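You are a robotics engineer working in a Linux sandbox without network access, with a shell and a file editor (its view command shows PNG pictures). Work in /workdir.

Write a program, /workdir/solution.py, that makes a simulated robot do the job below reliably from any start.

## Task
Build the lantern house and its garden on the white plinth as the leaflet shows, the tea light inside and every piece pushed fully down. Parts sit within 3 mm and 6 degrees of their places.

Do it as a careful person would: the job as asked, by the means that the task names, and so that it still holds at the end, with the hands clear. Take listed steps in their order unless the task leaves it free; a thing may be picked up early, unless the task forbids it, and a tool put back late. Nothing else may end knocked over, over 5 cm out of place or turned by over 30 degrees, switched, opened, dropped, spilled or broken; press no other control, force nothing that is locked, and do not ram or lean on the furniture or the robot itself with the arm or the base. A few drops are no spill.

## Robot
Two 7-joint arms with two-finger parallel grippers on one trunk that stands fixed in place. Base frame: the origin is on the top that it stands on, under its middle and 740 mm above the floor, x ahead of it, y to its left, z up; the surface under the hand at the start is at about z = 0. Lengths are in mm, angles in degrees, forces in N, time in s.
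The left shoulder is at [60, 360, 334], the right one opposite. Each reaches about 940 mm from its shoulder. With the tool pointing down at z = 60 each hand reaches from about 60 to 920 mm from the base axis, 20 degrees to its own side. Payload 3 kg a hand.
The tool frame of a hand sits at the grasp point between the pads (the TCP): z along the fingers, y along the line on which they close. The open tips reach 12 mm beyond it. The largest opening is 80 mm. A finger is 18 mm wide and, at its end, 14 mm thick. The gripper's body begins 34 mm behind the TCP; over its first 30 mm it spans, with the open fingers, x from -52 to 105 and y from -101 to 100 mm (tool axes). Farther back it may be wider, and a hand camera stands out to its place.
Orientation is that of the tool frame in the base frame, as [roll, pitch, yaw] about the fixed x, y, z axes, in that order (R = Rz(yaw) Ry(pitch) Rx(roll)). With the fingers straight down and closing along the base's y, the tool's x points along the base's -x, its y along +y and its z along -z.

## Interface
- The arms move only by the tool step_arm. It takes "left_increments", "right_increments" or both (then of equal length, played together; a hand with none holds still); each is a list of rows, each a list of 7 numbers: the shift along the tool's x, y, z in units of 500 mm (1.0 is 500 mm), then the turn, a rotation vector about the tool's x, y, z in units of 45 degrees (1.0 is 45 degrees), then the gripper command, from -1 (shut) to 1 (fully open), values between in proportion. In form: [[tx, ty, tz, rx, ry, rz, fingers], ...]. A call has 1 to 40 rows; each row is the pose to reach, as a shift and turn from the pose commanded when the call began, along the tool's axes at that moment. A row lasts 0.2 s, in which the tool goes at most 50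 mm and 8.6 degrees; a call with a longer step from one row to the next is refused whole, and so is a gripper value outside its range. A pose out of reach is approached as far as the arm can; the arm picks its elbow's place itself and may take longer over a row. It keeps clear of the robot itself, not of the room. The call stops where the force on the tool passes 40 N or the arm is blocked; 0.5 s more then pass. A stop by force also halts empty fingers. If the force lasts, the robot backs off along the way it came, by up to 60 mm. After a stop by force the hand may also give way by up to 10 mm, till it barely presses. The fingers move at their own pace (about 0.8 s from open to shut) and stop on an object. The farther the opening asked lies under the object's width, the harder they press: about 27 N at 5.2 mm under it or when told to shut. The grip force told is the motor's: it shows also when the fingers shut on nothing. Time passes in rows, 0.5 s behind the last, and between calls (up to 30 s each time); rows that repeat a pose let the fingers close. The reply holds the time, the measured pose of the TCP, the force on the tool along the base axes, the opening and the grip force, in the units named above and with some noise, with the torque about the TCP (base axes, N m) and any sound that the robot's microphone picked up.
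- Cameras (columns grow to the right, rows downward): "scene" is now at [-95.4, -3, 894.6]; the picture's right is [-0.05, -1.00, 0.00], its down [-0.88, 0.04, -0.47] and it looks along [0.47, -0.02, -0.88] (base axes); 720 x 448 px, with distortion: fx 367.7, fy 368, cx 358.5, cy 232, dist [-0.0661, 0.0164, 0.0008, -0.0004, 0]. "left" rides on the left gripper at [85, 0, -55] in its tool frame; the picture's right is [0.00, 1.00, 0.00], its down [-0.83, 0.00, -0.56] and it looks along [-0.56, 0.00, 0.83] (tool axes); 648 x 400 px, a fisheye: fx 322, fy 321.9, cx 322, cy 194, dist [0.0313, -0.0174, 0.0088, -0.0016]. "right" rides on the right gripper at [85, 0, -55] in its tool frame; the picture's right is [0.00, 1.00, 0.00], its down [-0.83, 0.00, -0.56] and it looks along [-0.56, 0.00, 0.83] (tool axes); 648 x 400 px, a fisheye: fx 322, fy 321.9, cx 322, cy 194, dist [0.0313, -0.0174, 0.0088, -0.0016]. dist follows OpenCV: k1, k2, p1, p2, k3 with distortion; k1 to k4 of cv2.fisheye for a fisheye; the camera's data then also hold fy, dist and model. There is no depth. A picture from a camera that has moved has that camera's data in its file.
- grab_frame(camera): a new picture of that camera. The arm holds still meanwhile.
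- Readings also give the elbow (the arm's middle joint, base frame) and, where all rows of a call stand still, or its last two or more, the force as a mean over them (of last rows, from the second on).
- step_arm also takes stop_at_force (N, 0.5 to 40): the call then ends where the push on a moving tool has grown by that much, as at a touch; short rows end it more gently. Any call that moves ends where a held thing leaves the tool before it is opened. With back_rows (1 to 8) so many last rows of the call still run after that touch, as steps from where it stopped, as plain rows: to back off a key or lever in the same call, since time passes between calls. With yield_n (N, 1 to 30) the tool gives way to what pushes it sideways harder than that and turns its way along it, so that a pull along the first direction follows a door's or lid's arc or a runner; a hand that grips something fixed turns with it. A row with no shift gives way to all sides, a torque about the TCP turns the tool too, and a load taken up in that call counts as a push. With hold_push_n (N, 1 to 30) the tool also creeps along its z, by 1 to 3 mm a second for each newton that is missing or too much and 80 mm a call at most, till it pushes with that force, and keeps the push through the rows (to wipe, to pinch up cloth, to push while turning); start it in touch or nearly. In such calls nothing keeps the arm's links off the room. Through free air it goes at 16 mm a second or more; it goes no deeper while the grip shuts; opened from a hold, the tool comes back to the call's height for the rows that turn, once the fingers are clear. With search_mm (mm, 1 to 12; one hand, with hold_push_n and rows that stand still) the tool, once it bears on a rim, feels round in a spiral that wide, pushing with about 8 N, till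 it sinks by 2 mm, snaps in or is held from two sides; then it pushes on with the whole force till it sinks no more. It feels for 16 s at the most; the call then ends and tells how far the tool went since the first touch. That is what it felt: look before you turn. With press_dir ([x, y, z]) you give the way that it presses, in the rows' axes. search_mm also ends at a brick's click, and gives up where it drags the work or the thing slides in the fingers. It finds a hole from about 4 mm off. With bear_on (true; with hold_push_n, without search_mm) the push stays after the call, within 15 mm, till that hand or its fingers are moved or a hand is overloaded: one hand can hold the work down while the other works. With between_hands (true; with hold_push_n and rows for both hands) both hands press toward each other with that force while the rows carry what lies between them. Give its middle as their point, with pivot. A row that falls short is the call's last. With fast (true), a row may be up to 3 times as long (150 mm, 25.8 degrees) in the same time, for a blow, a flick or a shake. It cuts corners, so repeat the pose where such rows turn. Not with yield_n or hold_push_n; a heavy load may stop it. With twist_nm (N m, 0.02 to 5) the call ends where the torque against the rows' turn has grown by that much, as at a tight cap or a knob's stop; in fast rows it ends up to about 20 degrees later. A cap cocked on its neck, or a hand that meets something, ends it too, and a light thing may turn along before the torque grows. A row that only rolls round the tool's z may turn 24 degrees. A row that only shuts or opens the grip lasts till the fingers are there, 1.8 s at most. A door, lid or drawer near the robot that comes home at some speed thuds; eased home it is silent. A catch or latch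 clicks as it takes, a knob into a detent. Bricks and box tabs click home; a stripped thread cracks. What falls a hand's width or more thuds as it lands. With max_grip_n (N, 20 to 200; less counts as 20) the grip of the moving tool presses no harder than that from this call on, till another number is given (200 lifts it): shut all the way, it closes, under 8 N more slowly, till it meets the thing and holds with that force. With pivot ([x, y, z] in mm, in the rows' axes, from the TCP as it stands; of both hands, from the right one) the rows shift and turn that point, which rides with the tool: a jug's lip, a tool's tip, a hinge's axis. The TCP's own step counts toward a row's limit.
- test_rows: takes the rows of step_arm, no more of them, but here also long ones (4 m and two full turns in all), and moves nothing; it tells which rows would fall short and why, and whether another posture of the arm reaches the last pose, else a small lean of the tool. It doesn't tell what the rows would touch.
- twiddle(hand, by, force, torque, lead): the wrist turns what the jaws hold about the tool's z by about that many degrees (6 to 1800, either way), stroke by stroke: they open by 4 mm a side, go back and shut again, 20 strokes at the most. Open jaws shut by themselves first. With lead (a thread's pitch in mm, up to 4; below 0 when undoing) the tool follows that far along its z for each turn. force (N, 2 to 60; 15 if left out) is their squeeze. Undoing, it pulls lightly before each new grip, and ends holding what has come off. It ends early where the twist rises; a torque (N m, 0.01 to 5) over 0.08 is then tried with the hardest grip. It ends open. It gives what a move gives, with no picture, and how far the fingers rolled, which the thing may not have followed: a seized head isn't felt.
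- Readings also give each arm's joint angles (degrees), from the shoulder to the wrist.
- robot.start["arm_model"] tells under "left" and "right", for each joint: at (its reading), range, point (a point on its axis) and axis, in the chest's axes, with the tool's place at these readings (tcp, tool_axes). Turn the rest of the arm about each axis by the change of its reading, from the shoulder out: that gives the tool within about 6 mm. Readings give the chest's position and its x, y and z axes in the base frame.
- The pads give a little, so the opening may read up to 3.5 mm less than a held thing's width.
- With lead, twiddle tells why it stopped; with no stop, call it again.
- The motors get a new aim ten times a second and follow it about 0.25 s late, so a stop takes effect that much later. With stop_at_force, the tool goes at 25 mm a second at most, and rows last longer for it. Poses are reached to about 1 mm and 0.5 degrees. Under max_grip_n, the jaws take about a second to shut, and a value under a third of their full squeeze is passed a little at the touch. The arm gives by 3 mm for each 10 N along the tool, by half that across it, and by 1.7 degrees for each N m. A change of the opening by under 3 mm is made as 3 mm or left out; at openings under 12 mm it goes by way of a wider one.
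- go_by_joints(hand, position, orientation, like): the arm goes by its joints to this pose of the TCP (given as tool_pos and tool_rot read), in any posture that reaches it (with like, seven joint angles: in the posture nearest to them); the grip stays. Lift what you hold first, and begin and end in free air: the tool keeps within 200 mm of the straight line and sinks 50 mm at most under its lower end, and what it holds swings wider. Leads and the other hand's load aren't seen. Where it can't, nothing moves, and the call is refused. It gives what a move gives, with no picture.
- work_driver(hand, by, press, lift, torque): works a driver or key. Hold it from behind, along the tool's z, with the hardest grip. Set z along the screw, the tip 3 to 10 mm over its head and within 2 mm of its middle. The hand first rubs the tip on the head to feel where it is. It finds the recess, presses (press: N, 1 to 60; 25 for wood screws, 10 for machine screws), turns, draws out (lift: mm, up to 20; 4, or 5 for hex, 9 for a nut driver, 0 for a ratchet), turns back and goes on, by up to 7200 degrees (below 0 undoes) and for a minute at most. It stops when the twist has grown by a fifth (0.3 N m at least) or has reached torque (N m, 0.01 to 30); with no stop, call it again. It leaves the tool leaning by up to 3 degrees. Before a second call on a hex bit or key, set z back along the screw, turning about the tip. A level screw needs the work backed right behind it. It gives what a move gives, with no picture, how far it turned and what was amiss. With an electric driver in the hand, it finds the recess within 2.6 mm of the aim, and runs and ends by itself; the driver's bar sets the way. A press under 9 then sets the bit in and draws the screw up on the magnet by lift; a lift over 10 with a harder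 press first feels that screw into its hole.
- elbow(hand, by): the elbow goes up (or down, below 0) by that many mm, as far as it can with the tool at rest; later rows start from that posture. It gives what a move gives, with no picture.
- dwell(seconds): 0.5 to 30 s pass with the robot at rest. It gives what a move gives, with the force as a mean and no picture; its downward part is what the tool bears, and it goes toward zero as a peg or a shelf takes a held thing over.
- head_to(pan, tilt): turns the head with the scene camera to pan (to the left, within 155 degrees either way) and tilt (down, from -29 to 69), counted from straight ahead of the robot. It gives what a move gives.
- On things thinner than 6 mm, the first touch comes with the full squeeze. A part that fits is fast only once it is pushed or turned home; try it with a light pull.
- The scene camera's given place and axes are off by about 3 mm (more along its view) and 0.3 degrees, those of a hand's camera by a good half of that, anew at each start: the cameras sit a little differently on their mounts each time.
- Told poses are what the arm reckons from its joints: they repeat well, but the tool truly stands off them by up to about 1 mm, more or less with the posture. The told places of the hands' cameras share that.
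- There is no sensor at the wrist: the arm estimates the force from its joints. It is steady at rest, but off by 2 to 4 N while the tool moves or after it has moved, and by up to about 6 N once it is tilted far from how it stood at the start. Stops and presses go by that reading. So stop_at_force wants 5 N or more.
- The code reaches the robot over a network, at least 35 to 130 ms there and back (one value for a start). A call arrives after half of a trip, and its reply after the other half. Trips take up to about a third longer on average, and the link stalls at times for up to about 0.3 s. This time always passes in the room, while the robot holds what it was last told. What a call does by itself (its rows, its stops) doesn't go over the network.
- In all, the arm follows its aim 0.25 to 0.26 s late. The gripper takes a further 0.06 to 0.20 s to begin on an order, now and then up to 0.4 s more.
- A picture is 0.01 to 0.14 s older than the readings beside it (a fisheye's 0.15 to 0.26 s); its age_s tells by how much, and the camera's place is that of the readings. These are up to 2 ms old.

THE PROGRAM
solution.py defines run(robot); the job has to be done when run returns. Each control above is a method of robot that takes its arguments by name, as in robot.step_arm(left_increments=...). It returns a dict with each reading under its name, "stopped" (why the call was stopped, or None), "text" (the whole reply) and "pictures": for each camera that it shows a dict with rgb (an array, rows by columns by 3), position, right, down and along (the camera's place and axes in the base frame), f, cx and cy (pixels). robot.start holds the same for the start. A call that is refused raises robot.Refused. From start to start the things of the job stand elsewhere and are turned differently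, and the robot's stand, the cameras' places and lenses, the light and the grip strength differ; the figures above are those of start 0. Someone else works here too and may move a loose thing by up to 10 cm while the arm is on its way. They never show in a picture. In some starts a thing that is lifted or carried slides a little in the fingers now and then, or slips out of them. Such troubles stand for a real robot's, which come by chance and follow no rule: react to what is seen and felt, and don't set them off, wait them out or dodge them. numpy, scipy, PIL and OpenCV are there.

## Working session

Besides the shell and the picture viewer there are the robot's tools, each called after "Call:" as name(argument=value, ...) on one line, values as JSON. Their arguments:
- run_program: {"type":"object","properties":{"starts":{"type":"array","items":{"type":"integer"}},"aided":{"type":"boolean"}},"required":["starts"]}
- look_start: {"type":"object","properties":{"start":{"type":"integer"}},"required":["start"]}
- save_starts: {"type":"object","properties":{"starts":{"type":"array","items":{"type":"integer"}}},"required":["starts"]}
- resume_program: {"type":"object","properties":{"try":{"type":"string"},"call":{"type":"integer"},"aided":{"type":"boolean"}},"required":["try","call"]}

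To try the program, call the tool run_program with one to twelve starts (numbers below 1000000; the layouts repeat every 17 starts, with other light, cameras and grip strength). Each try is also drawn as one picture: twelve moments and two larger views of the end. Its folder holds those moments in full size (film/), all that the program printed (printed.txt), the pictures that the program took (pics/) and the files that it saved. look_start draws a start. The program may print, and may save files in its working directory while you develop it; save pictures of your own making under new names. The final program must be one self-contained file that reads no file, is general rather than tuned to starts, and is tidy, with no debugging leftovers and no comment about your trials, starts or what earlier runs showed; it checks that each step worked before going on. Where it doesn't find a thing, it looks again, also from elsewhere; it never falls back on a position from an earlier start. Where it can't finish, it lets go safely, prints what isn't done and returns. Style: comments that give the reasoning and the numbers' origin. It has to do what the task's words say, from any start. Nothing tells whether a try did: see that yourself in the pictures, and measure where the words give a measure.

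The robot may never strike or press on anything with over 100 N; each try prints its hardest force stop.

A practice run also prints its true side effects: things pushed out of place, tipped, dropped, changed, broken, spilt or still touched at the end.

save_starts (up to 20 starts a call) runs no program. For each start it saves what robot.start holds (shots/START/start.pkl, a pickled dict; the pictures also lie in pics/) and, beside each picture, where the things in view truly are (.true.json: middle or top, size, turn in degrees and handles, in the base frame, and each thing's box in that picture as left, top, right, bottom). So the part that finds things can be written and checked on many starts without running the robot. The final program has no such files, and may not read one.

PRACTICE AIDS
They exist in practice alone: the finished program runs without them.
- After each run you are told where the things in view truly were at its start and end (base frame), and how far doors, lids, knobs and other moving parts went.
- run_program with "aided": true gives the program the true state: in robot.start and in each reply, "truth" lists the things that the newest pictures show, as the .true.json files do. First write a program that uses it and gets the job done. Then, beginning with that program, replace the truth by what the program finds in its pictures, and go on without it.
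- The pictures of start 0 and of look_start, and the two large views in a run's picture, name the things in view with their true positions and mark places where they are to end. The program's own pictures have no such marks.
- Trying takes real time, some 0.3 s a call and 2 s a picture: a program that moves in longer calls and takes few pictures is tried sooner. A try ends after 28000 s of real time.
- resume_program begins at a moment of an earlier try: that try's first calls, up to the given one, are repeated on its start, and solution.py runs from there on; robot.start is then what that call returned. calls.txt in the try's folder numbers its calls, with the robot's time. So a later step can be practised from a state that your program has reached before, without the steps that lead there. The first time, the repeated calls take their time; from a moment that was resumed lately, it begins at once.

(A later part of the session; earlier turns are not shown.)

```bash
cd /workdir; cat dev/c_view.py dev/c_fit.py
```

```text
# ---------------------------------------------------------------------------
# Cameras and their pictures
# ---------------------------------------------------------------------------

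def tints(rgb):
    """log(red / green), log(blue / green) and log(grey level); the 6 keeps dark grain from swamping them."""
    logs = np.log(np.float32(rgb) + 6)
    return logs[..., 0] - logs[..., 1], logs[..., 2] - logs[..., 1], logs.mean(-1)


def white_balance(pixels):
    """The channel gains under which the table's, the wood's and the neutral tint are all most frequent."""
    red, blue, _ = tints(pixels[(pixels.max(1) < 250) & (pixels.min(1) > 40)])
    bins = np.linspace(-0.605, 0.605, 122)
    counts = np.sqrt(cv2.GaussianBlur(np.histogram2d(red, blue, [bins, bins])[0], (0, 0), 1.5))
    votes = 0
    for material in ("table", "wood", "white"):
        row, column = (60 + round(100 * tint) for tint in COLOURS[material][:2])
        votes = votes + counts[row - 20:row + 21, column - 20:column + 21]
    red, blue = (np.array(np.unravel_index(votes.argmax(), votes.shape)) - 20) / 100
    return np.exp((red + blue) / 3 - np.float32([red, 0, blue])).astype(np.float32)


def colour_match(rgb):
    """For each pixel, how well each material explains it, from 0 to 1 (the best one)."""
    red, blue, level = tints(rgb)
    grain = 2.5 * np.exp(-level)
    likelihoods = []
    for own_red, own_blue, dark, bright in COLOURS.values():
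        # Gloss and blur wash a tint out, so anything from 0.7 to 1.15 times it passes.
        strength = float(np.hypot(own_red, own_blue)) + 1e-6
        share = np.clip((red * own_red + blue * own_blue) / strength ** 2, 0.7, 1.15)
        off_tint = np.hypot(red - share * own_red, blue - share * own_blue) / (0.02 + 0.1 * strength + grain)
        off_level = (level - np.clip(level, *np.log(np.float32([dark + 6, bright + 6])))) / 0.2
        likelihoods.append(1 / (1 + (off_tint ** 2 + off_level ** 2) / 4) ** 3)
    match = likelihoods / np.maximum(np.max(likelihoods, 0), 0.1)
    return np.ascontiguousarray(np.moveaxis(match, 0, -1))


TINT = np.array([colour[:2] for colour in COLOURS.values()])
LEVEL = np.array([np.log(np.add(colour[2:], 6)).mean() for colour in COLOURS.values()])


class Camera:
    """A lens, and how its true place differs from the told one."""

    def __init__(self, name, picture):
        self.name, self.fisheye = name, picture["model"] == "fisheye"
        self.focal = np.array([picture["f"], picture["fy"]])
        self.middle = np.array([picture["cx"], picture["cy"]])
        self.dist = np.array(picture["dist"], float)
        self.correction = np.eye(4)
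        self.doubt = np.array([3, 3, 6, 0.3, 0.3, 0.3]) * (0.55 if self.fisheye else 1)  # as stated for the mounts
        self.size = np.array(picture["rgb"].shape[1::-1])
        pixels = np.stack(np.meshgrid(*map(np.arange, self.size)), -1)
        plane = ((pixels - self.middle) / self.focal).reshape(-1, 1, 2)
        plane = (cv2.fisheye if self.fisheye else cv2).undistortPoints(plane, np.eye(3), self.dist)
        self.rays = unit(np.dstack([plane.reshape(pixels.shape), np.ones(pixels.shape[:2])])).astype(np.float32)
        self.lit = self.rays[..., 2] > np.cos(np.radians(61))  # a fisheye's corners are black beyond that
        self.gains = white_balance(picture["rgb"][self.lit])

    def project(self, points):
        """Pixels of points that are given in the camera's axes."""
        k, plane, ahead = self.dist, points[..., :2], points[..., 2:]
        if self.fisheye:
            radius = norm(plane, axis=-1, keepdims=True) + 1e-9
            angle = np.arctan2(radius, ahead)
            s = np.minimum(angle, 1.4) ** 2
            plane = plane * angle * (1 + s * (k[0] + s * (k[1] + s * (k[2] + s * k[3])))) / radius
        else:
            plane = np.clip(plane / np.maximum(ahead, 1), -2, 2)
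            s = (plane ** 2).sum(-1, keepdims=True)
            skew = k[[3, 2]]
            plane = plane * (1 + s * (k[0] + s * (k[1] + s * k[4])) + 2 * (plane @ skew)[..., None]) + s * skew
        return plane * self.focal + self.middle

    def index(self, pixels):
        """Rows and columns of these pixels; off the picture, those of its border."""
        nearest = np.clip(pixels + 0.5, 0, self.size - 1).astype(int)
        return nearest[..., 1], nearest[..., 0]


class Drawing:
    """What a view should show: for each pixel the material and its distance."""

    def __init__(self, view, room, things):
        self.view = view
        rays = view.camera.rays @ view.pose[:3, :3].T.astype(np.float32)
        self.depth = np.float32(view.eye[2]) / np.maximum(-rays[..., 2], 1e-3)
        ground = view.eye + rays * self.depth[..., None]
        self.material = room.on_table(ground).astype(np.uint8) * MATERIALS.index("table")
        for thing in things:
            self.add(thing.shape, thing.pose)
        for shape, place in view.robot:
            self.add(shape, place)
        self.depth[~view.camera.lit] = self.depth[:2] = self.depth[-2:] = self.depth[:, :2] = self.depth[:, -2:] = 0

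    def match(self, index):
        """How well the drawing explains the picture's colour at these pixels."""
        material = self.material[index]
        return np.maximum(self.view.match[(*index, material)], 0.6 * (material < 2))

    def with_things(self, things):
        drawing = copy.copy(self)
        drawing.depth, drawing.material = self.depth.copy(), self.material.copy()
        for thing in things:
            drawing.add(thing.shape, thing.pose)
        return drawing

    def add(self, shape, place):
        camera, local = self.view.camera, inverse(self.view.pose) @ place
        normals = shape.normal @ local[:3, :3].T
        offsets = (normals * apply(local, shape.anchor)).sum(1)
        for face in np.flatnonzero(offsets < 0):
            outline = apply(local, shape.outlines[face])
            ranges = norm(outline, axis=1)
            if (outline[:, 2] / ranges).max() < 0.35:
                continue
            pixels = camera.project(outline)
            low, high = np.maximum(pixels.min(0), 0).astype(int), np.minimum(pixels.max(0) + 2, camera.size).astype(int)
            if (high <= low).any():
                continue
            window = np.s_[low[1]:high[1], low[0]:high[0]]
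            mask = cv2.fillPoly(np.zeros((high - low)[::-1], np.uint8), [np.int32((pixels - low) * 16)], 1, shift=4)
            depth = offsets[face] / np.minimum(camera.rays[window] @ normals[face], -1e-6)
            # At a grazing face's border the plane's depth runs off, so it is kept within the face's own.
            depth = np.clip(depth, ranges.min() - np.ptp(outline, axis=0).max() / 2, ranges.max())
            nearer = (mask > 0) & (depth < self.depth[window] + 0.01)
            self.depth[window][nearer] = depth[nearer]
            self.material[window][nearer] = shape.material[face]


class View:
    """One picture, where it was taken from, and the parts of the robot that stood in it."""

    def __init__(self, camera, picture, robot):
        self.camera, self.robot = camera, robot
        self.told = frame(picture["position"], np.array(picture["along"]), picture["right"])
        self.correction = np.eye(4)  # the arm's own error in this posture
        # Where one channel is clipped all are, so that overexposed white stays white.
        self.rgb = np.minimum(picture["rgb"] * camera.gains, 255 * camera.gains.min())
        # Light (about the square of the grey level) blurs evenly across an edge, so edges are sought in it.
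        self.contrast = np.dstack([(self.rgb @ np.float32([0.3, 0.59, 0.11])) ** 2, *tints(self.rgb)[:2]])
        self.match = colour_match(cv2.GaussianBlur(self.rgb, (0, 0), 0.5))

    @property
    def pose(self):
        return self.told @ self.camera.correction @ self.correction

    @property
    def eye(self):
        return self.pose[:3, 3]

    def project(self, points):
        return self.camera.project(apply(inverse(self.pose), points))


# ---------------------------------------------------------------------------
# Fitting shapes to pictures: coarsely by colour, finely by edges
# ---------------------------------------------------------------------------

class Patches:
    """A fair sample of the surface of some shapes, for scoring many poses at once."""

    def __init__(self, placed_shapes, count):
        columns = [(apply(place, shape.point), shape.normal[shape.face] @ place[:3, :3].T, shape.area,
                    shape.material[shape.face]) for shape, place in placed_shapes]
        point, normal, area, material = map(np.concatenate, zip(*columns))
        # A rare material tells more per area than a common one, so it is drawn more often and weighs more.
        rarity = area.sum() / np.bincount(material, area)[material]
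        odds = np.cumsum(area * rarity ** 0.5)
        chosen = np.searchsorted(odds, (np.arange(count) + RANDOM.random(count)) / count * odds[-1])
        self.point, self.normal, self.material = point[chosen], normal[chosen], material[chosen]
        self.weight = rarity[chosen] ** -0.2 / (rarity[chosen] ** -0.2).sum()

    def seen(self, poses, backdrop):
        """Each patch's visible weight, its colour match, and that of what would be seen without it."""
        view, camera = backdrop.view, backdrop.view.camera
        local = inverse(view.pose) @ poses
        points = apply(local, self.point)
        ranges = norm(points, axis=-1)
        facing = -(points * (self.normal @ np.swapaxes(local[..., :3, :3], -1, -2))).sum(-1) / ranges
        index = camera.index(camera.project(points))
        weight = self.weight * np.maximum(facing, 0) * (ranges < backdrop.depth[index] + 3)
        return weight, view.match[(*index, self.material)], backdrop.match(index)

    def gain(self, poses, backdrops):
        """How much better each pose explains the pictures than the backdrops alone do."""
        total = 0
        for backdrop in backdrops:
            weight, own, rival = self.seen(poses, backdrop)
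            total = total + (weight * (own - np.clip(rival, 0.35, 0.9))).sum(-1)
        return total


def climb(patches, backdrops, guess, pivot, spread, settle=lambda poses: poses):
    """The best pose by colour near a guess (cross-entropy search); spread is in the pivot's axes."""
    middle, width = np.zeros(6), np.array(spread, float)
    for _ in range(7):
        steps = middle + RANDOM.normal(size=(130, 6)) * width
        steps[0] = middle
        poses = settle(pivot @ twist(steps) @ inverse(pivot) @ guess)
        best = np.argsort(-patches.gain(poses, backdrops))[:12]
        middle, width = steps[best[:6]].mean(0), 0.3 * width + 0.7 * steps[best].std(0)
    return poses[best[0]]


def edge_response(profile, inner, outer):
    """Along profiles of light and tint, how much each step looks like one from the inner to the outer material."""
    level = np.sqrt(np.abs(profile[..., 0]).mean(1, keepdims=True))
    change = profile[:, 4:] - profile[:, :-4]
    light, tint = change[..., 0] / (2 * level * (level + 25) + 1), change[..., 1:] * (level / (level + 25))[..., None]
    known = (outer >= 2)[:, None]
    due_level, due_tint = (LEVEL[outer] - LEVEL[inner])[:, None], (TINT[outer] - TINT[inner])[:, None]
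    # Shade can make either side the darker one, unless the materials' levels lie far apart.
    by_level = known & (np.abs(due_level) > 1.2)
    by_tint = known & ~by_level & (norm(due_tint, axis=-1) > 0.12)
    light = np.where(by_level & (light * due_level < 0), 0, light)
    toward = (tint * unit(due_tint)).sum(-1)
    agreement = np.where(by_tint, np.clip(0.5 + 4 * toward / (norm(due_tint, axis=-1) + 0.01), 0.15, 1), 1)
    # The cameras blur colour more than light, so its say is capped.
    tint = np.where(known, np.maximum(toward, 0) * by_tint, 0.7 * norm(tint, axis=-1))
    return np.hypot(light, 0.15 * np.tanh(tint / 0.1)) * agreement


class Edges:
    """A thing's visible edges in one view, each paired with the likeliest edge of the picture across it."""

    def __init__(self, thing, drawing, reach):
        self.thing, self.view = thing, drawing.view
        inner, outer = self.choose(drawing)
        if len(inner):
            self.pair(inner, outer, reach)
        else:
            self.offset = self.clarity = np.zeros(0)

    def choose(self, drawing):
        shape, camera = self.thing.shape, self.view.camera
        local = inverse(self.view.pose) @ self.thing.pose
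        facing = ((inverse(local)[:3, 3] - shape.anchor) * shape.normal).sum(1) > 0
        own, other = shape.edge_face, shape.edge_neighbour
        crease = (other > own) & facing[other] & ((shape.normal[own] * shape.normal[other]).sum(1) < 0.4)
        live = facing[own] & (crease | (other < 0) | ~facing[other] | (shape.material[own] != shape.material[other]))
        points = apply(local, shape.edge_point[live])
        pixels, ranges = camera.project(points), norm(points, axis=1)
        along = camera.project(points + shape.edge_way[live] @ local[:3, :3].T) - pixels
        outward = unit(along)[:, ::-1] * [-1, 1]
        inside, outside = camera.index(pixels - 1.2 * outward), camera.index(pixels + 1.6 * outward)
        inner, outer = drawing.material[inside], drawing.material[outside]
        slack = 2 + 3 * ranges / camera.focal[0]
        keep = ((inner == shape.material[own[live]])
                & ((inner != outer) | crease[live] | (drawing.depth[outside] > ranges + slack))
                & (np.minimum(drawing.depth[inside] + 4, drawing.depth[outside]) > ranges - slack))
        self.point, self.pixel, self.outward = shape.edge_point[live][keep], pixels[keep], outward[keep]
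        self.weight = np.minimum(1, shape.edge_length[live] * norm(along, axis=1) / 4)[keep]
        return inner[keep], outer[keep]

    def pair(self, inner, outer, reach):
        steps = np.arange(-reach - 1.5, reach + 1.6, 0.5)
        line = self.pixel[:, None] + steps[:, None] * self.outward[:, None]
        sideways = self.outward[:, None, ::-1] * [-1, 1]
        profile = sum(cv2.remap(self.view.contrast, np.float32(line + side * sideways), None, cv2.INTER_CUBIC,
                                borderMode=cv2.BORDER_REPLICATE) for side in (-1, 0, 1)) / 3
        response = edge_response(profile, inner, outer)
        before, peak, after = response[:, :-2], response[:, 1:-1], response[:, 2:]
        steps = steps[3:-3]
        merit = np.sqrt(peak) * np.exp(-0.5 * (steps / reach) ** 2) * ((peak >= before) & (peak > after))
        best = np.arange(len(merit)), merit.argmax(1)
        before, peak, after = before[best], peak[best], after[best]
        self.offset = steps[best[1]] + 0.25 * np.clip((after - before) / (2 * peak - before - after + 1e-9), -1, 1)
        # Grain alone makes steps of up to 4 % of the grey level.
        self.clarity = np.clip((peak - 0.04) / 0.1, 0, 1) * (merit[best] > 0)
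        self.weight *= np.where(inner != outer, 1, 0.4)

    def misses(self):
        """How many pixels each edge is off now, where it is, and how that changes per mm of its shift."""
        points = apply(self.thing.pose, self.point)
        pixels = self.view.project(points + np.vstack([np.zeros(3), 0.1 * np.eye(3)])[:, None])
        across = ((pixels - self.pixel) * self.outward).sum(-1)
        return self.offset - across[0], points, (across[1:] - across[0]).T / 0.1


def adjust(backdrops, loose, cameras):
    """Moves things till their edges lie on those in the pictures (robust least squares).

    loose gives each thing a pivot and its doubt (mm and degrees) in the pivot's
    axes; cameras gives such doubts to views, or to cameras for all their views.
    """
    doubts = {**{thing: doubt for thing, (_, doubt) in loose.items()}, **cameras}
    block = {key: slice(6 * i, 6 * i + 6) for i, key in enumerate(doubts)}
    stiffness = np.concatenate(list(doubts.values())) ** -2.0
    first = {thing: thing.pose for thing in loose}
    state = np.concatenate([np.zeros(6 * len(loose))] + [between(np.eye(4), key.correction) for key in cameras])

    def levers(pivot, points, slopes):
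        return np.c_[slopes @ pivot[:3, :3], np.radians(np.cross(points - pivot[:3, 3], slopes)) @ pivot[:3, :3]]

    for reach in (5, 3, 2, 1.5):
        drawings = [backdrop.with_things(loose) for backdrop in backdrops]
        pairs = [Edges(thing, drawing, reach) for drawing in drawings for thing in loose]
        for scale in (reach / 2, reach / 3, reach / 4 + 0.1):
            square, pull = np.diag(stiffness), -stiffness * state
            for edges in pairs:
                misses, points, slopes = edges.misses()
                rows, own = np.zeros((len(misses), len(state))), block[edges.thing]
                rows[:, own] = levers(loose[edges.thing][0] @ pose(*state[own][:3]), points, slopes)
                for key in {edges.view, edges.view.camera} & set(block):
                    rows[:, block[key]] = -levers(edges.view.pose, points, slopes)
                # An edge point counts as good to half a pixel, and less the farther it is off.
                weight = 4 * edges.weight * edges.clarity / (1 + (misses / scale) ** 2) ** 1.5
                # Neighbours err alike, so all of them together are no better than some 80 points.
                weight /= 1 + weight.sum() / 320
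                # Blur swells or shrinks a whole outline by about 0.4 pixels; that says nothing of its distance.
                weighted = (rows - weight @ rows / (weight.sum() + 0.4 ** -2)).T * weight
                square, pull = square + weighted @ rows, pull + weighted @ misses
            state += np.linalg.solve(square, pull)
            for key, own in block.items():
                if key in loose:
                    key.pose = loose[key][0] @ twist(state[own]) @ inverse(loose[key][0]) @ first[key]
                else:
                    key.correction = twist(state[own])


@dataclass
class Verdict:
    """How well a thing's pose agrees with some pictures."""
    seen: float    # the share of it that is in sight, in the best picture
    colour: float  # the share of that which has the right colour
    gain: float    # by how much that beats the backdrop's share
    edges: float   # the share of its edges that the pictures show within a pixel

    @property
    def merit(self):
        return self.colour + self.gain + 4 * self.edges

    @property
    def good(self):
        return self.seen > 0.25 and self.colour > 0.4 and self.edges > 0.55


def judge(thing, backdrops):
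    patches = Patches([(thing.shape, np.eye(4))], 800)
    shares, colour, edge = [], np.zeros(3), np.zeros(2)
    for backdrop in backdrops:
        drawing = backdrop.with_things([thing])
        weight, own, _ = patches.seen(thing.pose, drawing)
        rival = patches.seen(thing.pose, backdrop)[2]
        toward = unit(spot(inverse(thing.pose), backdrop.view.eye) - patches.point)
        shares.append(weight.sum() / (patches.weight @ np.maximum((toward * patches.normal).sum(1), 0)))
        colour += [weight.sum(), weight @ own, weight @ rival]
        edges = Edges(thing, drawing, 2)
        edge += [edges.weight.sum(), edges.weight @ (edges.clarity * np.exp(-(edges.offset / 1.1) ** 4))]
    return Verdict(max(shares), colour[1] / (colour[0] + 1e-6), (colour[1] - colour[2]) / (colour[0] + 1e-6),
                   edge[1] / (edge[0] + 1))


def fit(backdrops, loose):
    """Adjusts the things and judges each. All views but the last may be off by their camera's doubt."""
    views = [backdrop.view for backdrop in backdrops]
    adjust(backdrops, loose, {view: view.camera.doubt for view in views[:-1]})
    verdicts = {thing: judge(thing, [backdrop.with_things(set(loose) - {thing}) for backdrop in backdrops])
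                for thing in loose}
    for view in views:
        view.correction = np.eye(4)
    return verdicts
```

```bash
cd /workdir; cat dev/c_room.py
```

```text
# ---------------------------------------------------------------------------
# The room: what stands where, and how it is found
# ---------------------------------------------------------------------------

# Doubts about a pose: shift along x, y, z in mm, then turn about them in degrees.
ON_TABLE = (4, 4, 0.1, 0.03, 0.03, 2)
AT_REST = (4, 4, 1.5, 2, 2, 5)
ASKEW = (4, 4, 4, 6, 6, 6)
CELL = 4  # of the map of all that the arms can reach
GROUND = np.stack(np.meshgrid(np.arange(-100, 900, CELL), np.arange(-800, 800, CELL), [0], indexing="ij"), -1)[:, :, 0]


class Thing:
    def __init__(self, kind, base=None, place=None):
        self.kind, self.shape, self.name = kind, kind.shape, kind.name
        self.pose = None                      # None while it is lost
        self.base, self.place = base, place   # the board or plinth that it sits in, and where
        self.held = False

    @property
    def centre(self):
        return spot(self.pose, self.shape.centre)

    @property
    def points(self):
        return apply(self.pose, self.shape.sparse)


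class Room:
    def __init__(self):
        self.plinth, self.leaflet = Thing(PLINTH), Thing(LEAFLET)
        self.boards = [Thing(kind) for kind, _ in BOARDS]
        self.bases = [self.plinth, *self.boards, self.leaflet]
        self.parts = [Thing(kind, base, pose(x, y, 8, yaw=90))
                      for base, (_, holders) in zip(self.boards, BOARDS) for kind, x, y, _ in holders]
        self.parts += [Thing(kind) for kind in (ROOF, SNOWMAN, CHIMNEY, TEA_LIGHT)]
        self.table = np.ones(GROUND.shape[:2], bool)
        # Until the table has been seen, the hands keep above the tallest thing, the leaflet.
        self.floor, self.wall = 280.0, np.inf

    def known(self, but=()):
        return [thing for thing in self.bases + self.parts if thing.pose is not None and thing not in but]

    def riders(self, base):
        return [part for part in self.parts if part.base is base]

    def points(self):
        return np.vstack([MAST] + [thing.points for thing in self.known() if not thing.held])

    def fine_points(self, but, place, radius):
        points = np.vstack([MAST] + [apply(thing.pose, thing.shape.dense) for thing in self.known([but])])
        return points[norm(points - place, axis=1) < radius]

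    def inside(self, points):
        """How far points are above the table and short of the wall behind it."""
        return np.minimum(points[..., 2] - self.floor, self.wall - points[..., 0])

    def on_table(self, points):
        cell = np.clip((points[..., :2] - GROUND[0, 0, :2]) / CELL + 0.5, 0, np.array(self.table.shape) - 1).astype(int)
        return self.table[cell[..., 0], cell[..., 1]]

    def settled(self, thing, poses, at_rest):
        """The poses raised out of the table, the boards and the plinth; at rest, also lowered onto them."""
        corners = apply(poses, thing.shape.corners)
        ground = np.zeros(corners.shape[:2])
        for base, top in zip(self.bases, (18, 8, 8)):
            if base.pose is not None and thing in self.parts:
                over = np.abs(apply(inverse(base.pose), corners)) < base.shape.corners.max(0)
                ground[over[..., 0] & over[..., 1]] = top
        poses[:, 2, 3] -= (corners[..., 2] - ground).min(1, initial=np.inf if at_rest else 0)
        return poses

    def backdrops(self, views, without):
        return [Drawing(view, self, self.known(without)) for view in views]

    def find_table(self, view):
        """The table is the hull of the large blue areas; the wall stands at its far edge."""
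        pixels = view.project(GROUND)
        blue = view.match[(*view.camera.index(pixels), MATERIALS.index("table"))]
        blue = cv2.GaussianBlur(blue * ((pixels > 0) & (pixels < view.camera.size)).all(-1), (0, 0), 2) > 0.6
        _, labels, stats, _ = cv2.connectedComponentsWithStats(cv2.morphologyEx(np.uint8(blue), cv2.MORPH_OPEN, np.ones((9, 9))))
        large = (labels > 0) & (stats[labels, cv2.CC_STAT_AREA] * CELL ** 2 > 150 ** 2)
        if not large.any():
            raise Trouble("the table is not in sight")
        hull = cv2.convexHull(cv2.findNonZero(np.uint8(large)))
        self.table = cv2.fillConvexPoly(np.zeros(large.shape, np.uint8), hull, 1) > 0
        self.wall = GROUND[self.table.sum(1) * CELL > 600, 0, 0].max(initial=500)

    def seeds(self, kind, backdrops, heights):
        """Places over the table where the kind's colours show and nothing known explains them, the likeliest first."""
        places, votes = GROUND[:, :, None] + np.outer(heights, [0, 0, 1]), 0
        blur = max(kind.shape.radius / 2.5, 14) / CELL
        for backdrop in backdrops:
            view = backdrop.view
            index = view.camera.index(view.project(places))
            visible = self.table[..., None] & (backdrop.depth[index] > norm(places - view.eye, axis=-1) - 20)
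            rival = backdrop.match(index)
            signs = [visible * np.maximum(view.match[(*index, MATERIALS.index(name))] - rival, 0) for name in kind.telltales]
            # A patch of the kind's size counts, a much wider one does not.
            blobs = [cv2.GaussianBlur(sign, (0, 0), blur) - cv2.GaussianBlur(sign, (0, 0), 2.5 * blur) for sign in signs]
            votes = votes + np.prod(np.maximum(blobs, 0) + 0.002, 0).reshape(visible.shape) ** (1 / len(signs))
        places, votes, seeds = places[self.table].reshape(-1, 3), votes[self.table].ravel(), []
        for _ in range(4):
            seeds.append(places[votes.argmax()])
            votes[norm(places[:, :2] - seeds[-1][:2], axis=1) < kind.shape.radius + 15] = 0
        return seeds

    def guesses(self, thing, patches, backdrops, at_rest):
        """The likeliest few, unlike each other, of many ways that the thing could lie round the seeds."""
        kind, count = thing.kind, 900 if at_rest else 6000
        steps, guesses = RANDOM.normal(size=(count, 6)) * (5 + kind.shape.radius / 7), []
        if at_rest:
            steps[:, 3:] = np.linspace([0, 0, -180], [0, 0, 180], count)
            rests = np.array([pose(roll=roll, pitch=pitch) for roll, pitch in kind.rests])[np.arange(count) % len(kind.rests)]
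            seeds = zip(self.seeds(kind, backdrops, [min(kind.shape.centre[2] + 4, 25)]), (4, 2, 2, 1))
        else:
            steps[:, 3:] = Rotation.from_quat(RANDOM.normal(size=(count, 4))).as_rotvec(degrees=True)
            rests, seeds = np.eye(4), zip(self.seeds(kind, backdrops, range(10, 140, 18)), (10, 2))
        for seed, share in seeds:
            poses, chosen = pose(*seed) @ twist(steps) @ rests @ pose(*-kind.shape.centre), []
            poses = self.settled(thing, poses, at_rest)
            gains = patches.gain(poses, backdrops) - ~self.on_table(poses[:, :3, 3])
            for i in np.argsort(-gains)[:60]:
                if len(chosen) < share and all(kind.apart(poses[i], other)[1] > 45 for other in chosen):
                    chosen.append(poses[i])
            guesses += chosen
        return guesses

    def locate(self, thing, views, anywhere=False):
        """Gives a thing the pose that fits the views best, near its last one or anywhere, and tells how well it fits."""
        riders, last, loose = self.riders(thing), thing.pose, thing in self.parts
        backdrops = self.backdrops(views, [thing] + riders)
        shapes = [(thing.shape, np.eye(4))] + [(rider.shape, rider.place) for rider in riders]
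        patches, results = Patches(shapes, 450), []

        def consider(guess, spread=None, at_rest=True):
            if spread:
                guess = climb(patches, backdrops, guess, pose(*spot(guess, thing.shape.centre)), spread,
                              lambda poses: self.settled(thing, poses, at_rest))
            thing.pose = guess
            self.carry_riders(thing)
            doubt = (AT_REST if at_rest else ASKEW) if loose else ON_TABLE
            verdict = fit([backdrop.with_things(riders) for backdrop in backdrops],
                          {thing: (pose(*thing.centre), doubt)})[thing]
            if any(twin.kind is thing.kind and norm(twin.centre - thing.centre) < 4 for twin in self.known([thing])):
                verdict.edges = 0
            results.append((verdict.merit + 10 * patches.gain(thing.pose, backdrops) / len(views), verdict, thing.pose))
            results.sort(key=lambda result: (not result[1].good, -result[0]))

        def unsure():
            return not results[0][1].good or results[0][1].edges < 0.75

        shift = 3 + thing.shape.radius / 15
        if last is not None:
            consider(last if loose else pose(*last[:2, 3], yaw=heading(last)))
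            if unsure():
                consider(last, (5, 5, 0, 0, 0, 3), not loose)
        if anywhere:
            tilt = 12 * (thing.shape.radius < 45) + 4 * loose  # a part may lie over a board's edge
            for guess in self.guesses(thing, Patches(shapes, 160), backdrops, at_rest=True):
                consider(guess, (shift, shift, 0, tilt, tilt, 12))
            if loose and len(views) > 1 and unsure():  # one that has fallen may lean on anything
                for guess in self.guesses(thing, Patches(shapes, 160), backdrops, at_rest=False):
                    consider(guess, (shift, shift, shift, 14, 14, 14), at_rest=False)
                for _, _, guess in results[:3]:
                    consider(guess, (3, 3, 3, 6, 6, 6), at_rest=False)
            if thing.kind in (PLINTH, CHIMNEY):  # these look much alike when turned
                consider(results[0][2] @ pose(yaw=180 / thing.kind.turns))
        self.results = results  # DEV
        _, verdict, thing.pose = results[0]
        if thing.kind.turns > 2:  # a round part that lies is gripped from its x side
            thing.pose = frame(thing.pose[:3, 3], thing.pose[:3, 2], [0.05, 0, 1])
        self.carry_riders(thing)
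        return verdict

    def remeasure(self, thing, views, anywhere=False):
        """Tells whether the views show a thing; only then is its pose changed."""
        last = thing.pose
        found = self.locate(thing, views, anywhere).good
        thing.pose = thing.pose if found else last
        self.carry_riders(thing)
        return found

    def stays(self, thing, views):
        """False if a thing should show in the views and does not. From afar, thin parts show few of their edges."""
        verdict = judge(thing, self.backdrops(views, [thing]))
        return verdict.seen < 0.4 or verdict.edges > (0.3 if thing in self.parts else 0.5)

    def sits(self, part, views):
        """Whether a part sits in its place, by a little less than the 3 mm and 6 degrees allowed; None if unclear."""
        base = part.base
        self.remeasure(base, views)
        backdrops = self.backdrops(views, [part, base])

        def measure(doubt):
            return fit(backdrops, {part: (pose(*part.centre), doubt), base: (base.pose, ON_TABLE)})[part], part.pose

        # It is taken to stand upright and fully down, unless another pose fits clearly better.
        verdict, measured = measure(ON_TABLE)
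        if verdict.edges < 0.75 and self.remeasure(part, views):
            free = measure(AT_REST)
            if free[0].edges > verdict.edges + 0.08:
                verdict, measured = free
        self.carry_riders(base)
        distance, angle = part.kind.apart(measured, part.pose)
        self.last = verdict, between(part.pose, measured), distance  # DEV
        if verdict.good:
            part.pose = measured
            return bool(distance < 2.5 and angle < 5)
        return False if verdict.seen > 0.4 and verdict.edges < 0.4 else None

    def carry_riders(self, base):
        for rider in self.riders(base):
            rider.pose = None if base.pose is None else base.pose @ rider.place
```

```bash
cd /workdir; cat dev/d_motion.py
```

```text
# ---------------------------------------------------------------------------
# The arms: kinematics, clearance and motion
# ---------------------------------------------------------------------------

KEEP_OFF = 9  # the robot halts a hand 9 to 30 mm short of the balls that stand for its links here


def hand_boxes(opening):
    """The hand as boxes (low corner, high corner) in the tool frame.

    The outer bounds are the gripper's stated ones; how they split into body,
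    side box and camera is measured in a side view of the hand.
    """
    half = opening / 2
    return np.array([
        [[-9.5, half, -8], [9.5, half + 15, 12]], [[-9.5, -half - 15, -8], [9.5, -half, 12]],      # tips
        [[-10.5, half + 2, -34], [10.5, half + 27, -8]], [[-10.5, -half - 27, -34], [10.5, -half - 2, -8]],
        [[-22, -102, -104], [22, 102, -34]],     # body
        [[-52, -22, -86], [-22, 22, -40]],       # box on the body's back
        [[62, -22, -90], [112, 22, -36]],        # camera
        [[22, -12, -106], [90, 12, -62]],        # its bracket
        [[-62, -62, -160], [62, 62, -104]]], float)  # flange and its knob


def box_gap(boxes, points, enough=15):
    """The least distance from any of the points to any of the boxes, counted up to what is enough."""
    points = np.ascontiguousarray(points.T)
    low, high = boxes[:, 0, :, None], boxes[:, 1, :, None]
    points = np.compress(((points > low.min(0) - enough) & (points < high.max(0) + enough)).all(0), points, 1)
    beyond = np.maximum(np.maximum(low - points, points - high), 0)
    return np.sqrt((beyond ** 2).sum(1).min(initial=enough ** 2))


def box_points(boxes, spacing):
    """Points on the surfaces of boxes."""
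    clouds = []
    for low, high in np.asarray(boxes, float):
        steps = [np.linspace(a, b, int(np.ceil((b - a) / spacing)) + 1) for a, b in zip(low, high)]
        grid = np.stack(np.meshgrid(*steps), -1).reshape(-1, 3)
        clouds.append(grid[((grid == low) | (grid == high)).any(1)])
    return np.vstack(clouds)


# The head's foot, bracket and mast, as the hand cameras see them from the side.
MAST_BOXES = np.array([[[-60, -60, 0], [60, 60, 60]], [[-140, -48, 60], [82, 48, 112]],
                       [[-80, -35, 112], [25, 35, 400]], [[-170, -60, 400], [-10, 60, 950]]])
MAST = box_points(MAST_BOXES, 12)


def box_shape(boxes):
    return Shape([face for low, high in boxes for face in prism(
        oblong(*(low + high)[:2] / 2, *(high - low)[:2]), low[2], high[2], "unknown")], 50)


# The robot's own parts, as they hide things in a picture.
MAST_SHAPE, FINGER_SHAPE = box_shape(MAST_BOXES[:3]), box_shape(hand_boxes(0)[[0, 2]])
BODY_SHAPE, HAND_SHAPE = box_shape(hand_boxes(0)[4:5]), box_shape(hand_boxes(0)[4:])
DISC_SHAPE = Shape(prism(circle(0, 0, 1, 14), -1, 0, "unknown")[:1])


class Chain:
    """Kinematics of one arm, for many postures at once, from robot.start["arm_model"]."""

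    def __init__(self, model, chest):
        self.at = np.array(model["at"])
        self.low, self.high = np.array(model["range"]).T
        self.point = apply(chest, model["point"])
        self.axis = unit(np.array(model["axis"]) @ chest[:3, :3].T)
        self.tool = chest @ frame(model["tcp"], np.array(model["tool_axes"][2]), model["tool_axes"][0])
        self.skew = np.cross(np.eye(3), self.axis[:, None])
        # The links as balls (link, centre, radius). The forearm's slim half runs on the arm's inner side.
        shoulder, _, upper, elbow, wrist, _, flange = self.point
        inner = -self.axis[5] * np.sign(shoulder[1])
        back = self.axis[4] * np.sign(self.axis[4] @ (elbow - wrist))
        balls = [(0, shoulder - [0, 0, drop], radius) for drop, radius in ((310, 100), (240, 78), (170, 68), (100, 72))]
        balls += [(0, shoulder + side * self.axis[1], 68) for side in (-65, 0, 65)]
        balls += [(2, shoulder + share * (upper - shoulder), 68) for share in (0.3, 0.55, 0.8)]
        balls += [(3, elbow + side * self.axis[3], 65) for side in (-50, 50)]
        balls += [(4, wrist + along * back + out * inner, radius) for along, out, radius in (
            (320, 0, 62), (230, 0, 62), (150, 50, 55), (75, 85, 48), (0, 75, 58), (0, 0, 55))]
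        balls += [(5, flange - up * self.tool[:3, 2], 55) for up in (55, 100, 140)]
        self.ball_link, self.ball_centre, self.ball_radius = (np.array(column) for column in zip(*balls))

    def links(self, postures):
        """How each link has moved from the model's posture (n x 7 x 4 x 4)."""
        angle = np.radians(np.atleast_2d(postures) - self.at)[..., None, None]
        turn = np.eye(3) + np.sin(angle) * self.skew + (1 - np.cos(angle)) * (self.skew @ self.skew)
        links = np.zeros(turn.shape[:2] + (4, 4))
        links[..., :3, :3], links[..., 3, 3] = turn, 1
        links[..., :3, 3] = self.point - (turn @ self.point[..., None])[..., 0]
        for joint in range(1, 7):
            links[:, joint] = links[:, joint - 1] @ links[:, joint]
        return links

    def tools(self, postures):
        return self.links(postures)[:, 6] @ self.tool

    def balls(self, postures):
        links = self.links(postures)[:, self.ball_link]
        return (links[..., :3, :3] @ self.ball_centre[..., None])[..., 0] + links[..., :3, 3]

    def solve(self, goal, postures, rounds):
        """Damped least squares from each posture; gives the postures and which of them reach the goal."""
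        for _ in range(rounds):
            links = self.links(postures)
            tools = links[:, 6] @ self.tool
            axes = (links[..., :3, :3] @ self.axis[..., None])[..., 0]
            points = (links[..., :3, :3] @ self.point[..., None])[..., 0] + links[..., :3, 3]
            # 300 mm of shift weigh as much as a radian of turn.
            jacobian = np.concatenate([np.cross(axes, tools[:, None, :3, 3] - points) / 300, axes], -1)
            turn = Rotation.from_matrix(goal[:3, :3] @ np.swapaxes(tools[:, :3, :3], 1, 2)).as_rotvec()
            error = np.c_[(goal[:3, 3] - tools[:, :3, 3]) / 300, turn]
            if np.abs(error).max() < 1e-4:
                break
            for _ in range(2):  # the second pass does without the joints that press on a limit
                square = np.swapaxes(jacobian, 1, 2) @ jacobian + 1e-3 * np.eye(6)
                step = np.degrees(jacobian @ np.linalg.solve(square, error[..., None]))[..., 0]
                jacobian = jacobian * ~(((postures <= self.low + 1) & (step < 0))
                                        | ((postures >= self.high - 1) & (step > 0)))[..., None]
            step /= np.maximum(1, np.abs(step).max(1, keepdims=True) / 25)
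            postures = np.clip(postures + step, self.low + 1, self.high - 1)
        return postures, norm(error, axis=1) < 2e-3

    def strain(self, postures):
        """A cost that grows near joint limits, with a stretched arm and with a twisted one."""
        room = np.minimum(postures - self.low, self.high - postures)
        return (np.exp(-room / 7).sum(1) * 6 + np.exp(-(postures[:, 3] - 30) / 10) * 4
                + np.clip((18 - postures[:, 5]) / 5, 0, 5) + (postures[:, 2] / 90) ** 2 + (postures[:, 4] / 140) ** 2)


class Arm:
    """One arm: its readings, what it holds, and moves that keep clear of what the room holds."""

    def __init__(self, robot, name, room):
        self.robot, self.name, self.room = robot, name, room
        axes = np.array(robot.start["chest axes"])
        self.chain = Chain(robot.start["arm_model"][name], frame(robot.start["chest position"], axes[2], axes[0]))
        self.side = np.sign(self.chain.point[0, 1])
        self.other = None
        self.load = None       # the thing in the fingers
        self.hold = None       # its pose in the tool frame
        self.grip_width = 0.0  # its width between the pads
        self.claims = []       # postures that it is about to take
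        self.missed = []       # poses that it has failed to reach; later plans shun them
        self.read(robot.start)
        self.opening = min(self.width, 80.0)  # as commanded
        camera = robot.start["pictures"][name]
        self.mount = inverse(self.tool) @ frame(camera["position"], np.array(camera["along"]), camera["right"])
        # Parked, the arm hides next to nothing of the table from the scene camera.
        self.parked = self.chain.solve(pose(380, 470 * self.side, 400, yaw=15 * self.side) @ DOWN,
                                       np.array([[0.0, -10, 0, 125, 0, 60, 0]]), 40)[0][0]

    def read(self, reply):
        self.reply = reply
        self.tool = pose(*reply[self.name + "_tool_pos"], *reply[self.name + "_tool_rot"])
        self.posture = np.array(reply[self.name + "_joint angles"])
        self.force = np.array(reply[self.name + "_contact_force"])
        self.width = reply[self.name + "_width"]
        if self.load is not None:
            self.load.pose = self.tool @ self.hold

    @contextlib.contextmanager
    def supposing(self, **changes):
        """Plans made within take the arm to be in another state."""
        if "posture" in changes:
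            changes["tool"] = self.chain.tools(changes["posture"])[0]
        before = {name: getattr(self, name) for name in changes}
        vars(self).update(changes)
        try:
            yield
        finally:
            vars(self).update(before)

    def call(self, control, **arguments):
        reply = control(**arguments)
        self.read(reply)
        self.other.read(reply)
        return reply["stopped"]

    def shapes(self, eye, own_camera):
        """The arm as placed shapes for a drawing; each ball of the links is a disc that faces the eye."""
        shapes = [(BODY_SHAPE if own_camera else HAND_SHAPE, self.tool)]
        shapes += [(FINGER_SHAPE, self.tool @ pose(yaw=yaw) @ pose(y=self.width / 2)) for yaw in (0, 180)]
        for centre, radius in zip(self.chain.balls(self.posture)[0], 1.15 * self.chain.ball_radius):
            shapes.append((DISC_SHAPE, frame(centre, eye - centre, [1, 2, 3]) @ np.diag([radius] * 3 + [1])))
        return shapes

    # Straight moves

    def follow(self, goals, **options):
        """One row per pose; gives the reason if the call was stopped."""
        rows = [[*(between(self.tool, goal) / [500, 500, 500, 45, 45, 45]).tolist(), float(self.opening / 40 - 1)]
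                for goal in goals]
        return self.call(self.robot.step_arm, **{self.name + "_increments": rows}, **options)

    def line(self, goal, pace=25.0, **options):
        """A straight move of at most pace mm and 6 degrees a row."""
        distance, angle = apart(self.tool, goal)
        count = int(min(39, max(distance / pace, angle / 6))) + 1
        step = between(self.tool, goal)
        return self.follow([self.tool @ twist(step * (i + 1) / count) for i in range(count)], **options)

    def move(self, goal, pace=25.0):
        """A straight move through free air, checked."""
        self.check(goal, self.line(goal, pace))

    def check(self, goal, stopped):
        distance, angle = apart(self.tool, goal)
        if stopped or distance > 6 or angle > 3:
            self.missed += [] if stopped else [goal]
            raise Trouble(f"the {self.name} arm did not arrive ({stopped or 'out of reach'})")

    def fingers(self, opening, **options):
        self.opening = float(np.clip(opening, 0, 80))
        self.follow([self.tool], **options)

    def grips(self):
        """Whether the opening fits the held part: the pads give by up to 3.5 mm, and shut they read 0."""
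        return max(0.8, self.grip_width - 4.5) < self.width < self.grip_width + 4

    def check_grip(self):
        if not self.grips():
            raise Trouble(f"the {self.load.name} has slipped out of the fingers")

    def forget_load(self):
        part, self.load = self.load, None
        part.held = False
        return part

    # Planned moves

    def obstacles(self, with_other=True):
        """Points on the room's things and the other hand, and the other arm's balls with their radii."""
        other = self.other
        postures = np.array([other.posture] + other.claims if with_other else [other.parked])
        points = np.vstack([self.room.points(), *apply(other.chain.tools(postures), other.outline())])
        return cKDTree(points), np.vstack(other.chain.balls(postures)), np.tile(other.chain.ball_radius, len(postures))

    def hand_gap(self, tools, obstacles):
        """The free distance round the hand and its load in each pose."""
        tree, balls, radii = obstacles
        hand = apply(tools, self.outline())
        return np.min([tree.query(hand, distance_upper_bound=60)[0], self.room.inside(hand),
                       (distances(hand, balls) - radii).min(2) - KEEP_OFF], (0, 2))

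    def body_gap(self, postures, obstacles):
        """The free distance round the links in each posture, and between the hand and the robot itself."""
        chain, (tree, theirs, their_radii) = self.chain, obstacles
        balls, radii = chain.balls(postures), chain.ball_radius
        hand = apply(chain.tools(postures), self.outline())
        moving, trunk, foot = chain.ball_link >= 2, chain.ball_link <= 2, chain.ball_link == 0
        near = np.min([tree.query(balls[:, moving], distance_upper_bound=130)[0], self.room.inside(balls[:, moving]),
                       (distances(balls[:, moving], theirs) - their_radii).min(2)], 0) - radii[moving]
        # The forearm passes close by the arm's own foot in many good postures, so that gap counts fourfold.
        forearm = distances(balls[:, -7:-4], balls[:, foot]) - radii[-7:-4, None] - radii[foot]
        return np.min([near.min(1) - KEEP_OFF, 4 * forearm.min((1, 2)),
                       (distances(hand, theirs) - their_radii).min((1, 2)) - KEEP_OFF,
                       (distances(hand, balls[:, trunk]) - radii[trunk]).min((1, 2)) - KEEP_OFF,
                       (distances(balls[:, -4:], balls[:, trunk]) - radii[trunk]).min((1, 2)) - 55 - KEEP_OFF], 0)

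    def clearance(self, postures, obstacles):
        return np.minimum(self.hand_gap(self.chain.tools(postures), obstacles), self.body_gap(postures, obstacles))

    def outline(self):
        """Points on the hand and its load, in the tool frame."""
        points = box_points(hand_boxes(self.width), 30)
        return points if self.load is None else np.vstack([points, apply(self.hold, self.load.shape.sparse)])

    def way_in(self, goals):
        """These poses, led in from straight above, from where the hand and its load have 28 mm of room."""
        above = np.array([raised(goals[0], height) for height in range(0, 181, 20)])
        gaps = self.hand_gap(above, self.obstacles())
        top = np.argmax(gaps >= min(28, gaps.max() - 3))
        return list(above[top:0:-3]) + goals

    def best_posture(self, goals, margin=4.0):
        """(cost, posture at the first pose) for running straight through these poses; the cost may be endless."""
        chain, obstacles = self.chain, self.obstacles()
        if self.hand_gap(goals[0][None], obstacles)[0] < margin:
            return np.inf, None
        reach = goals[-1][:3, 3] - chain.point[0]
        seeds = [np.degrees(np.arctan2(reach[1], reach[0])) * chain.axis[0, 2], 10, 0, 125, 0, 50, -45]
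        seeds = seeds + RANDOM.normal(size=(48, 7)) * [45, 30, 45, 20, 55, 25, 90]
        seeds[0] = self.posture
        # The last pose is the tightest, so the postures are found there and followed back.
        postures, reached = chain.solve(goals[-1], np.clip(seeds, chain.low, chain.high), 30)
        postures, costs = postures[reached], np.zeros(reached.sum())
        for goal in goals[::-1]:
            if len(postures):
                before = postures
                postures, free = chain.solve(goal, postures, 8)
                gaps = self.body_gap(postures, obstacles)
                costs = np.maximum(costs, chain.strain(postures) + np.abs(postures - before).max(1) / 60
                                   + np.maximum(22 - gaps, 0) / 4)
                free &= gaps > (margin if goal is goals[0] else 0)
                postures, costs = postures[free], costs[free]
        if len(postures) == 0:
            return np.inf, None
        costs += np.abs(postures - self.posture).max(1) / 150
        costs += 4 * sum(max(apart(goal, missed)) < 25 for goal in goals for missed in self.missed)
        return costs.min(), postures[costs.argmin()]

    def route(self, goal):
        """Postures that lead to the goal posture along free, straight lines in joint space."""
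        start, obstacles = self.posture, self.obstacles()
        ends = np.array([start, goal])
        end_gap, end_place = self.clearance(ends, obstacles), self.chain.tools(ends)[:, :3, 3]

        def free(postures):
            # 35 mm of room on the way; near an end no more than that end itself has.
            away = distances(self.chain.tools(postures)[:, :3, 3], end_place)
            needed = (np.minimum(0.75 * end_gap, 1.2 * end_gap) - 1 + away / 8).min(1)
            return self.clearance(postures, obstacles) > np.minimum(35, needed)

        def open_way(a, b):
            way = np.linspace(a, b, int(np.abs(a - b).max() / 2.5) + 3)
            return free(way[2::6]).all() and free(way).all()

        if open_way(start, goal):
            return [goal]
        from_start, to_goal = [], []
        for spread in (12, 25, 45):
            vias = start + RANDOM.random((120, 1)) * (goal - start) + RANDOM.normal(size=(120, 7)) * spread
            vias = np.clip(vias, self.chain.low + 5, self.chain.high - 5)
            vias = vias[free(vias)]
            for via in vias[np.argsort(norm(vias - start, axis=1) + norm(vias - goal, axis=1))][:25]:
                first, second = open_way(start, via), open_way(via, goal)
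                if first and second:
                    return [via, goal]
                from_start += [via] * int(first)
                to_goal += [via] * int(second)
            pairs = sorted(itertools.product(from_start, to_goal), key=lambda pair: norm(pair[0] - pair[1]))
            for first, second in pairs[:40]:
                if open_way(first, second):
                    return [first, second, goal]
        raise Trouble(f"the {self.name} arm finds no free way")

    def swing(self, posture):
        """Goes by the joints, in pieces whose bow stays well inside what go_by_joints allows."""
        start = self.posture
        way = self.chain.tools(np.linspace(start, posture, 9))
        places, goal = way[:, :3, 3], way[-1]
        bow = norm(places - np.linspace(places[0], places[-1], 9), axis=1).max()
        if bow < 130 and places[:, 2].min() > places[[0, -1], 2].min() - 30:
            angles = Rotation.from_matrix(goal[:3, :3]).as_euler("xyz", degrees=True)
            try:
                stopped = self.call(self.robot.go_by_joints, hand=self.name, position=goal[:3, 3].tolist(),
                                    orientation=angles.tolist(), like=posture.tolist())
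                return self.check(goal, stopped)
            except self.robot.Refused:
                print('REFUSED', self.name, start, posture, self.other.posture)  # DEV
                if np.abs(posture - start).max() < 20:  # over so short a piece, rows keep the posture too
                    return self.check(goal, self.follow(way[1:]))
        self.swing((start + posture) / 2)
        return self.swing(posture)

    def travel(self, posture):
        if np.abs(posture - self.posture).max() > 0.5:
            for via in self.route(posture):
                self.swing(via)

    def rise(self):
        """Goes straight up out of whatever surrounds the hand."""
        way = self.way_in([self.tool])
        if len(way) > 1:
            self.line(way[0], 15)

    def park(self):
        """Takes an empty hand out of the way."""
        if self.load is None and apart(self.tool, self.chain.tools(self.parked)[0])[0] > 20:
            self.rise()
            self.travel(self.parked)


def distances(first, second):
    """All distances between two sets of points (... x n x m)."""
    squares = (first ** 2).sum(-1)[..., None] + (second ** 2).sum(-1)[..., None, :]
    return np.sqrt(np.maximum(squares - 2 * first @ np.swapaxes(second, -1, -2), 0))
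```

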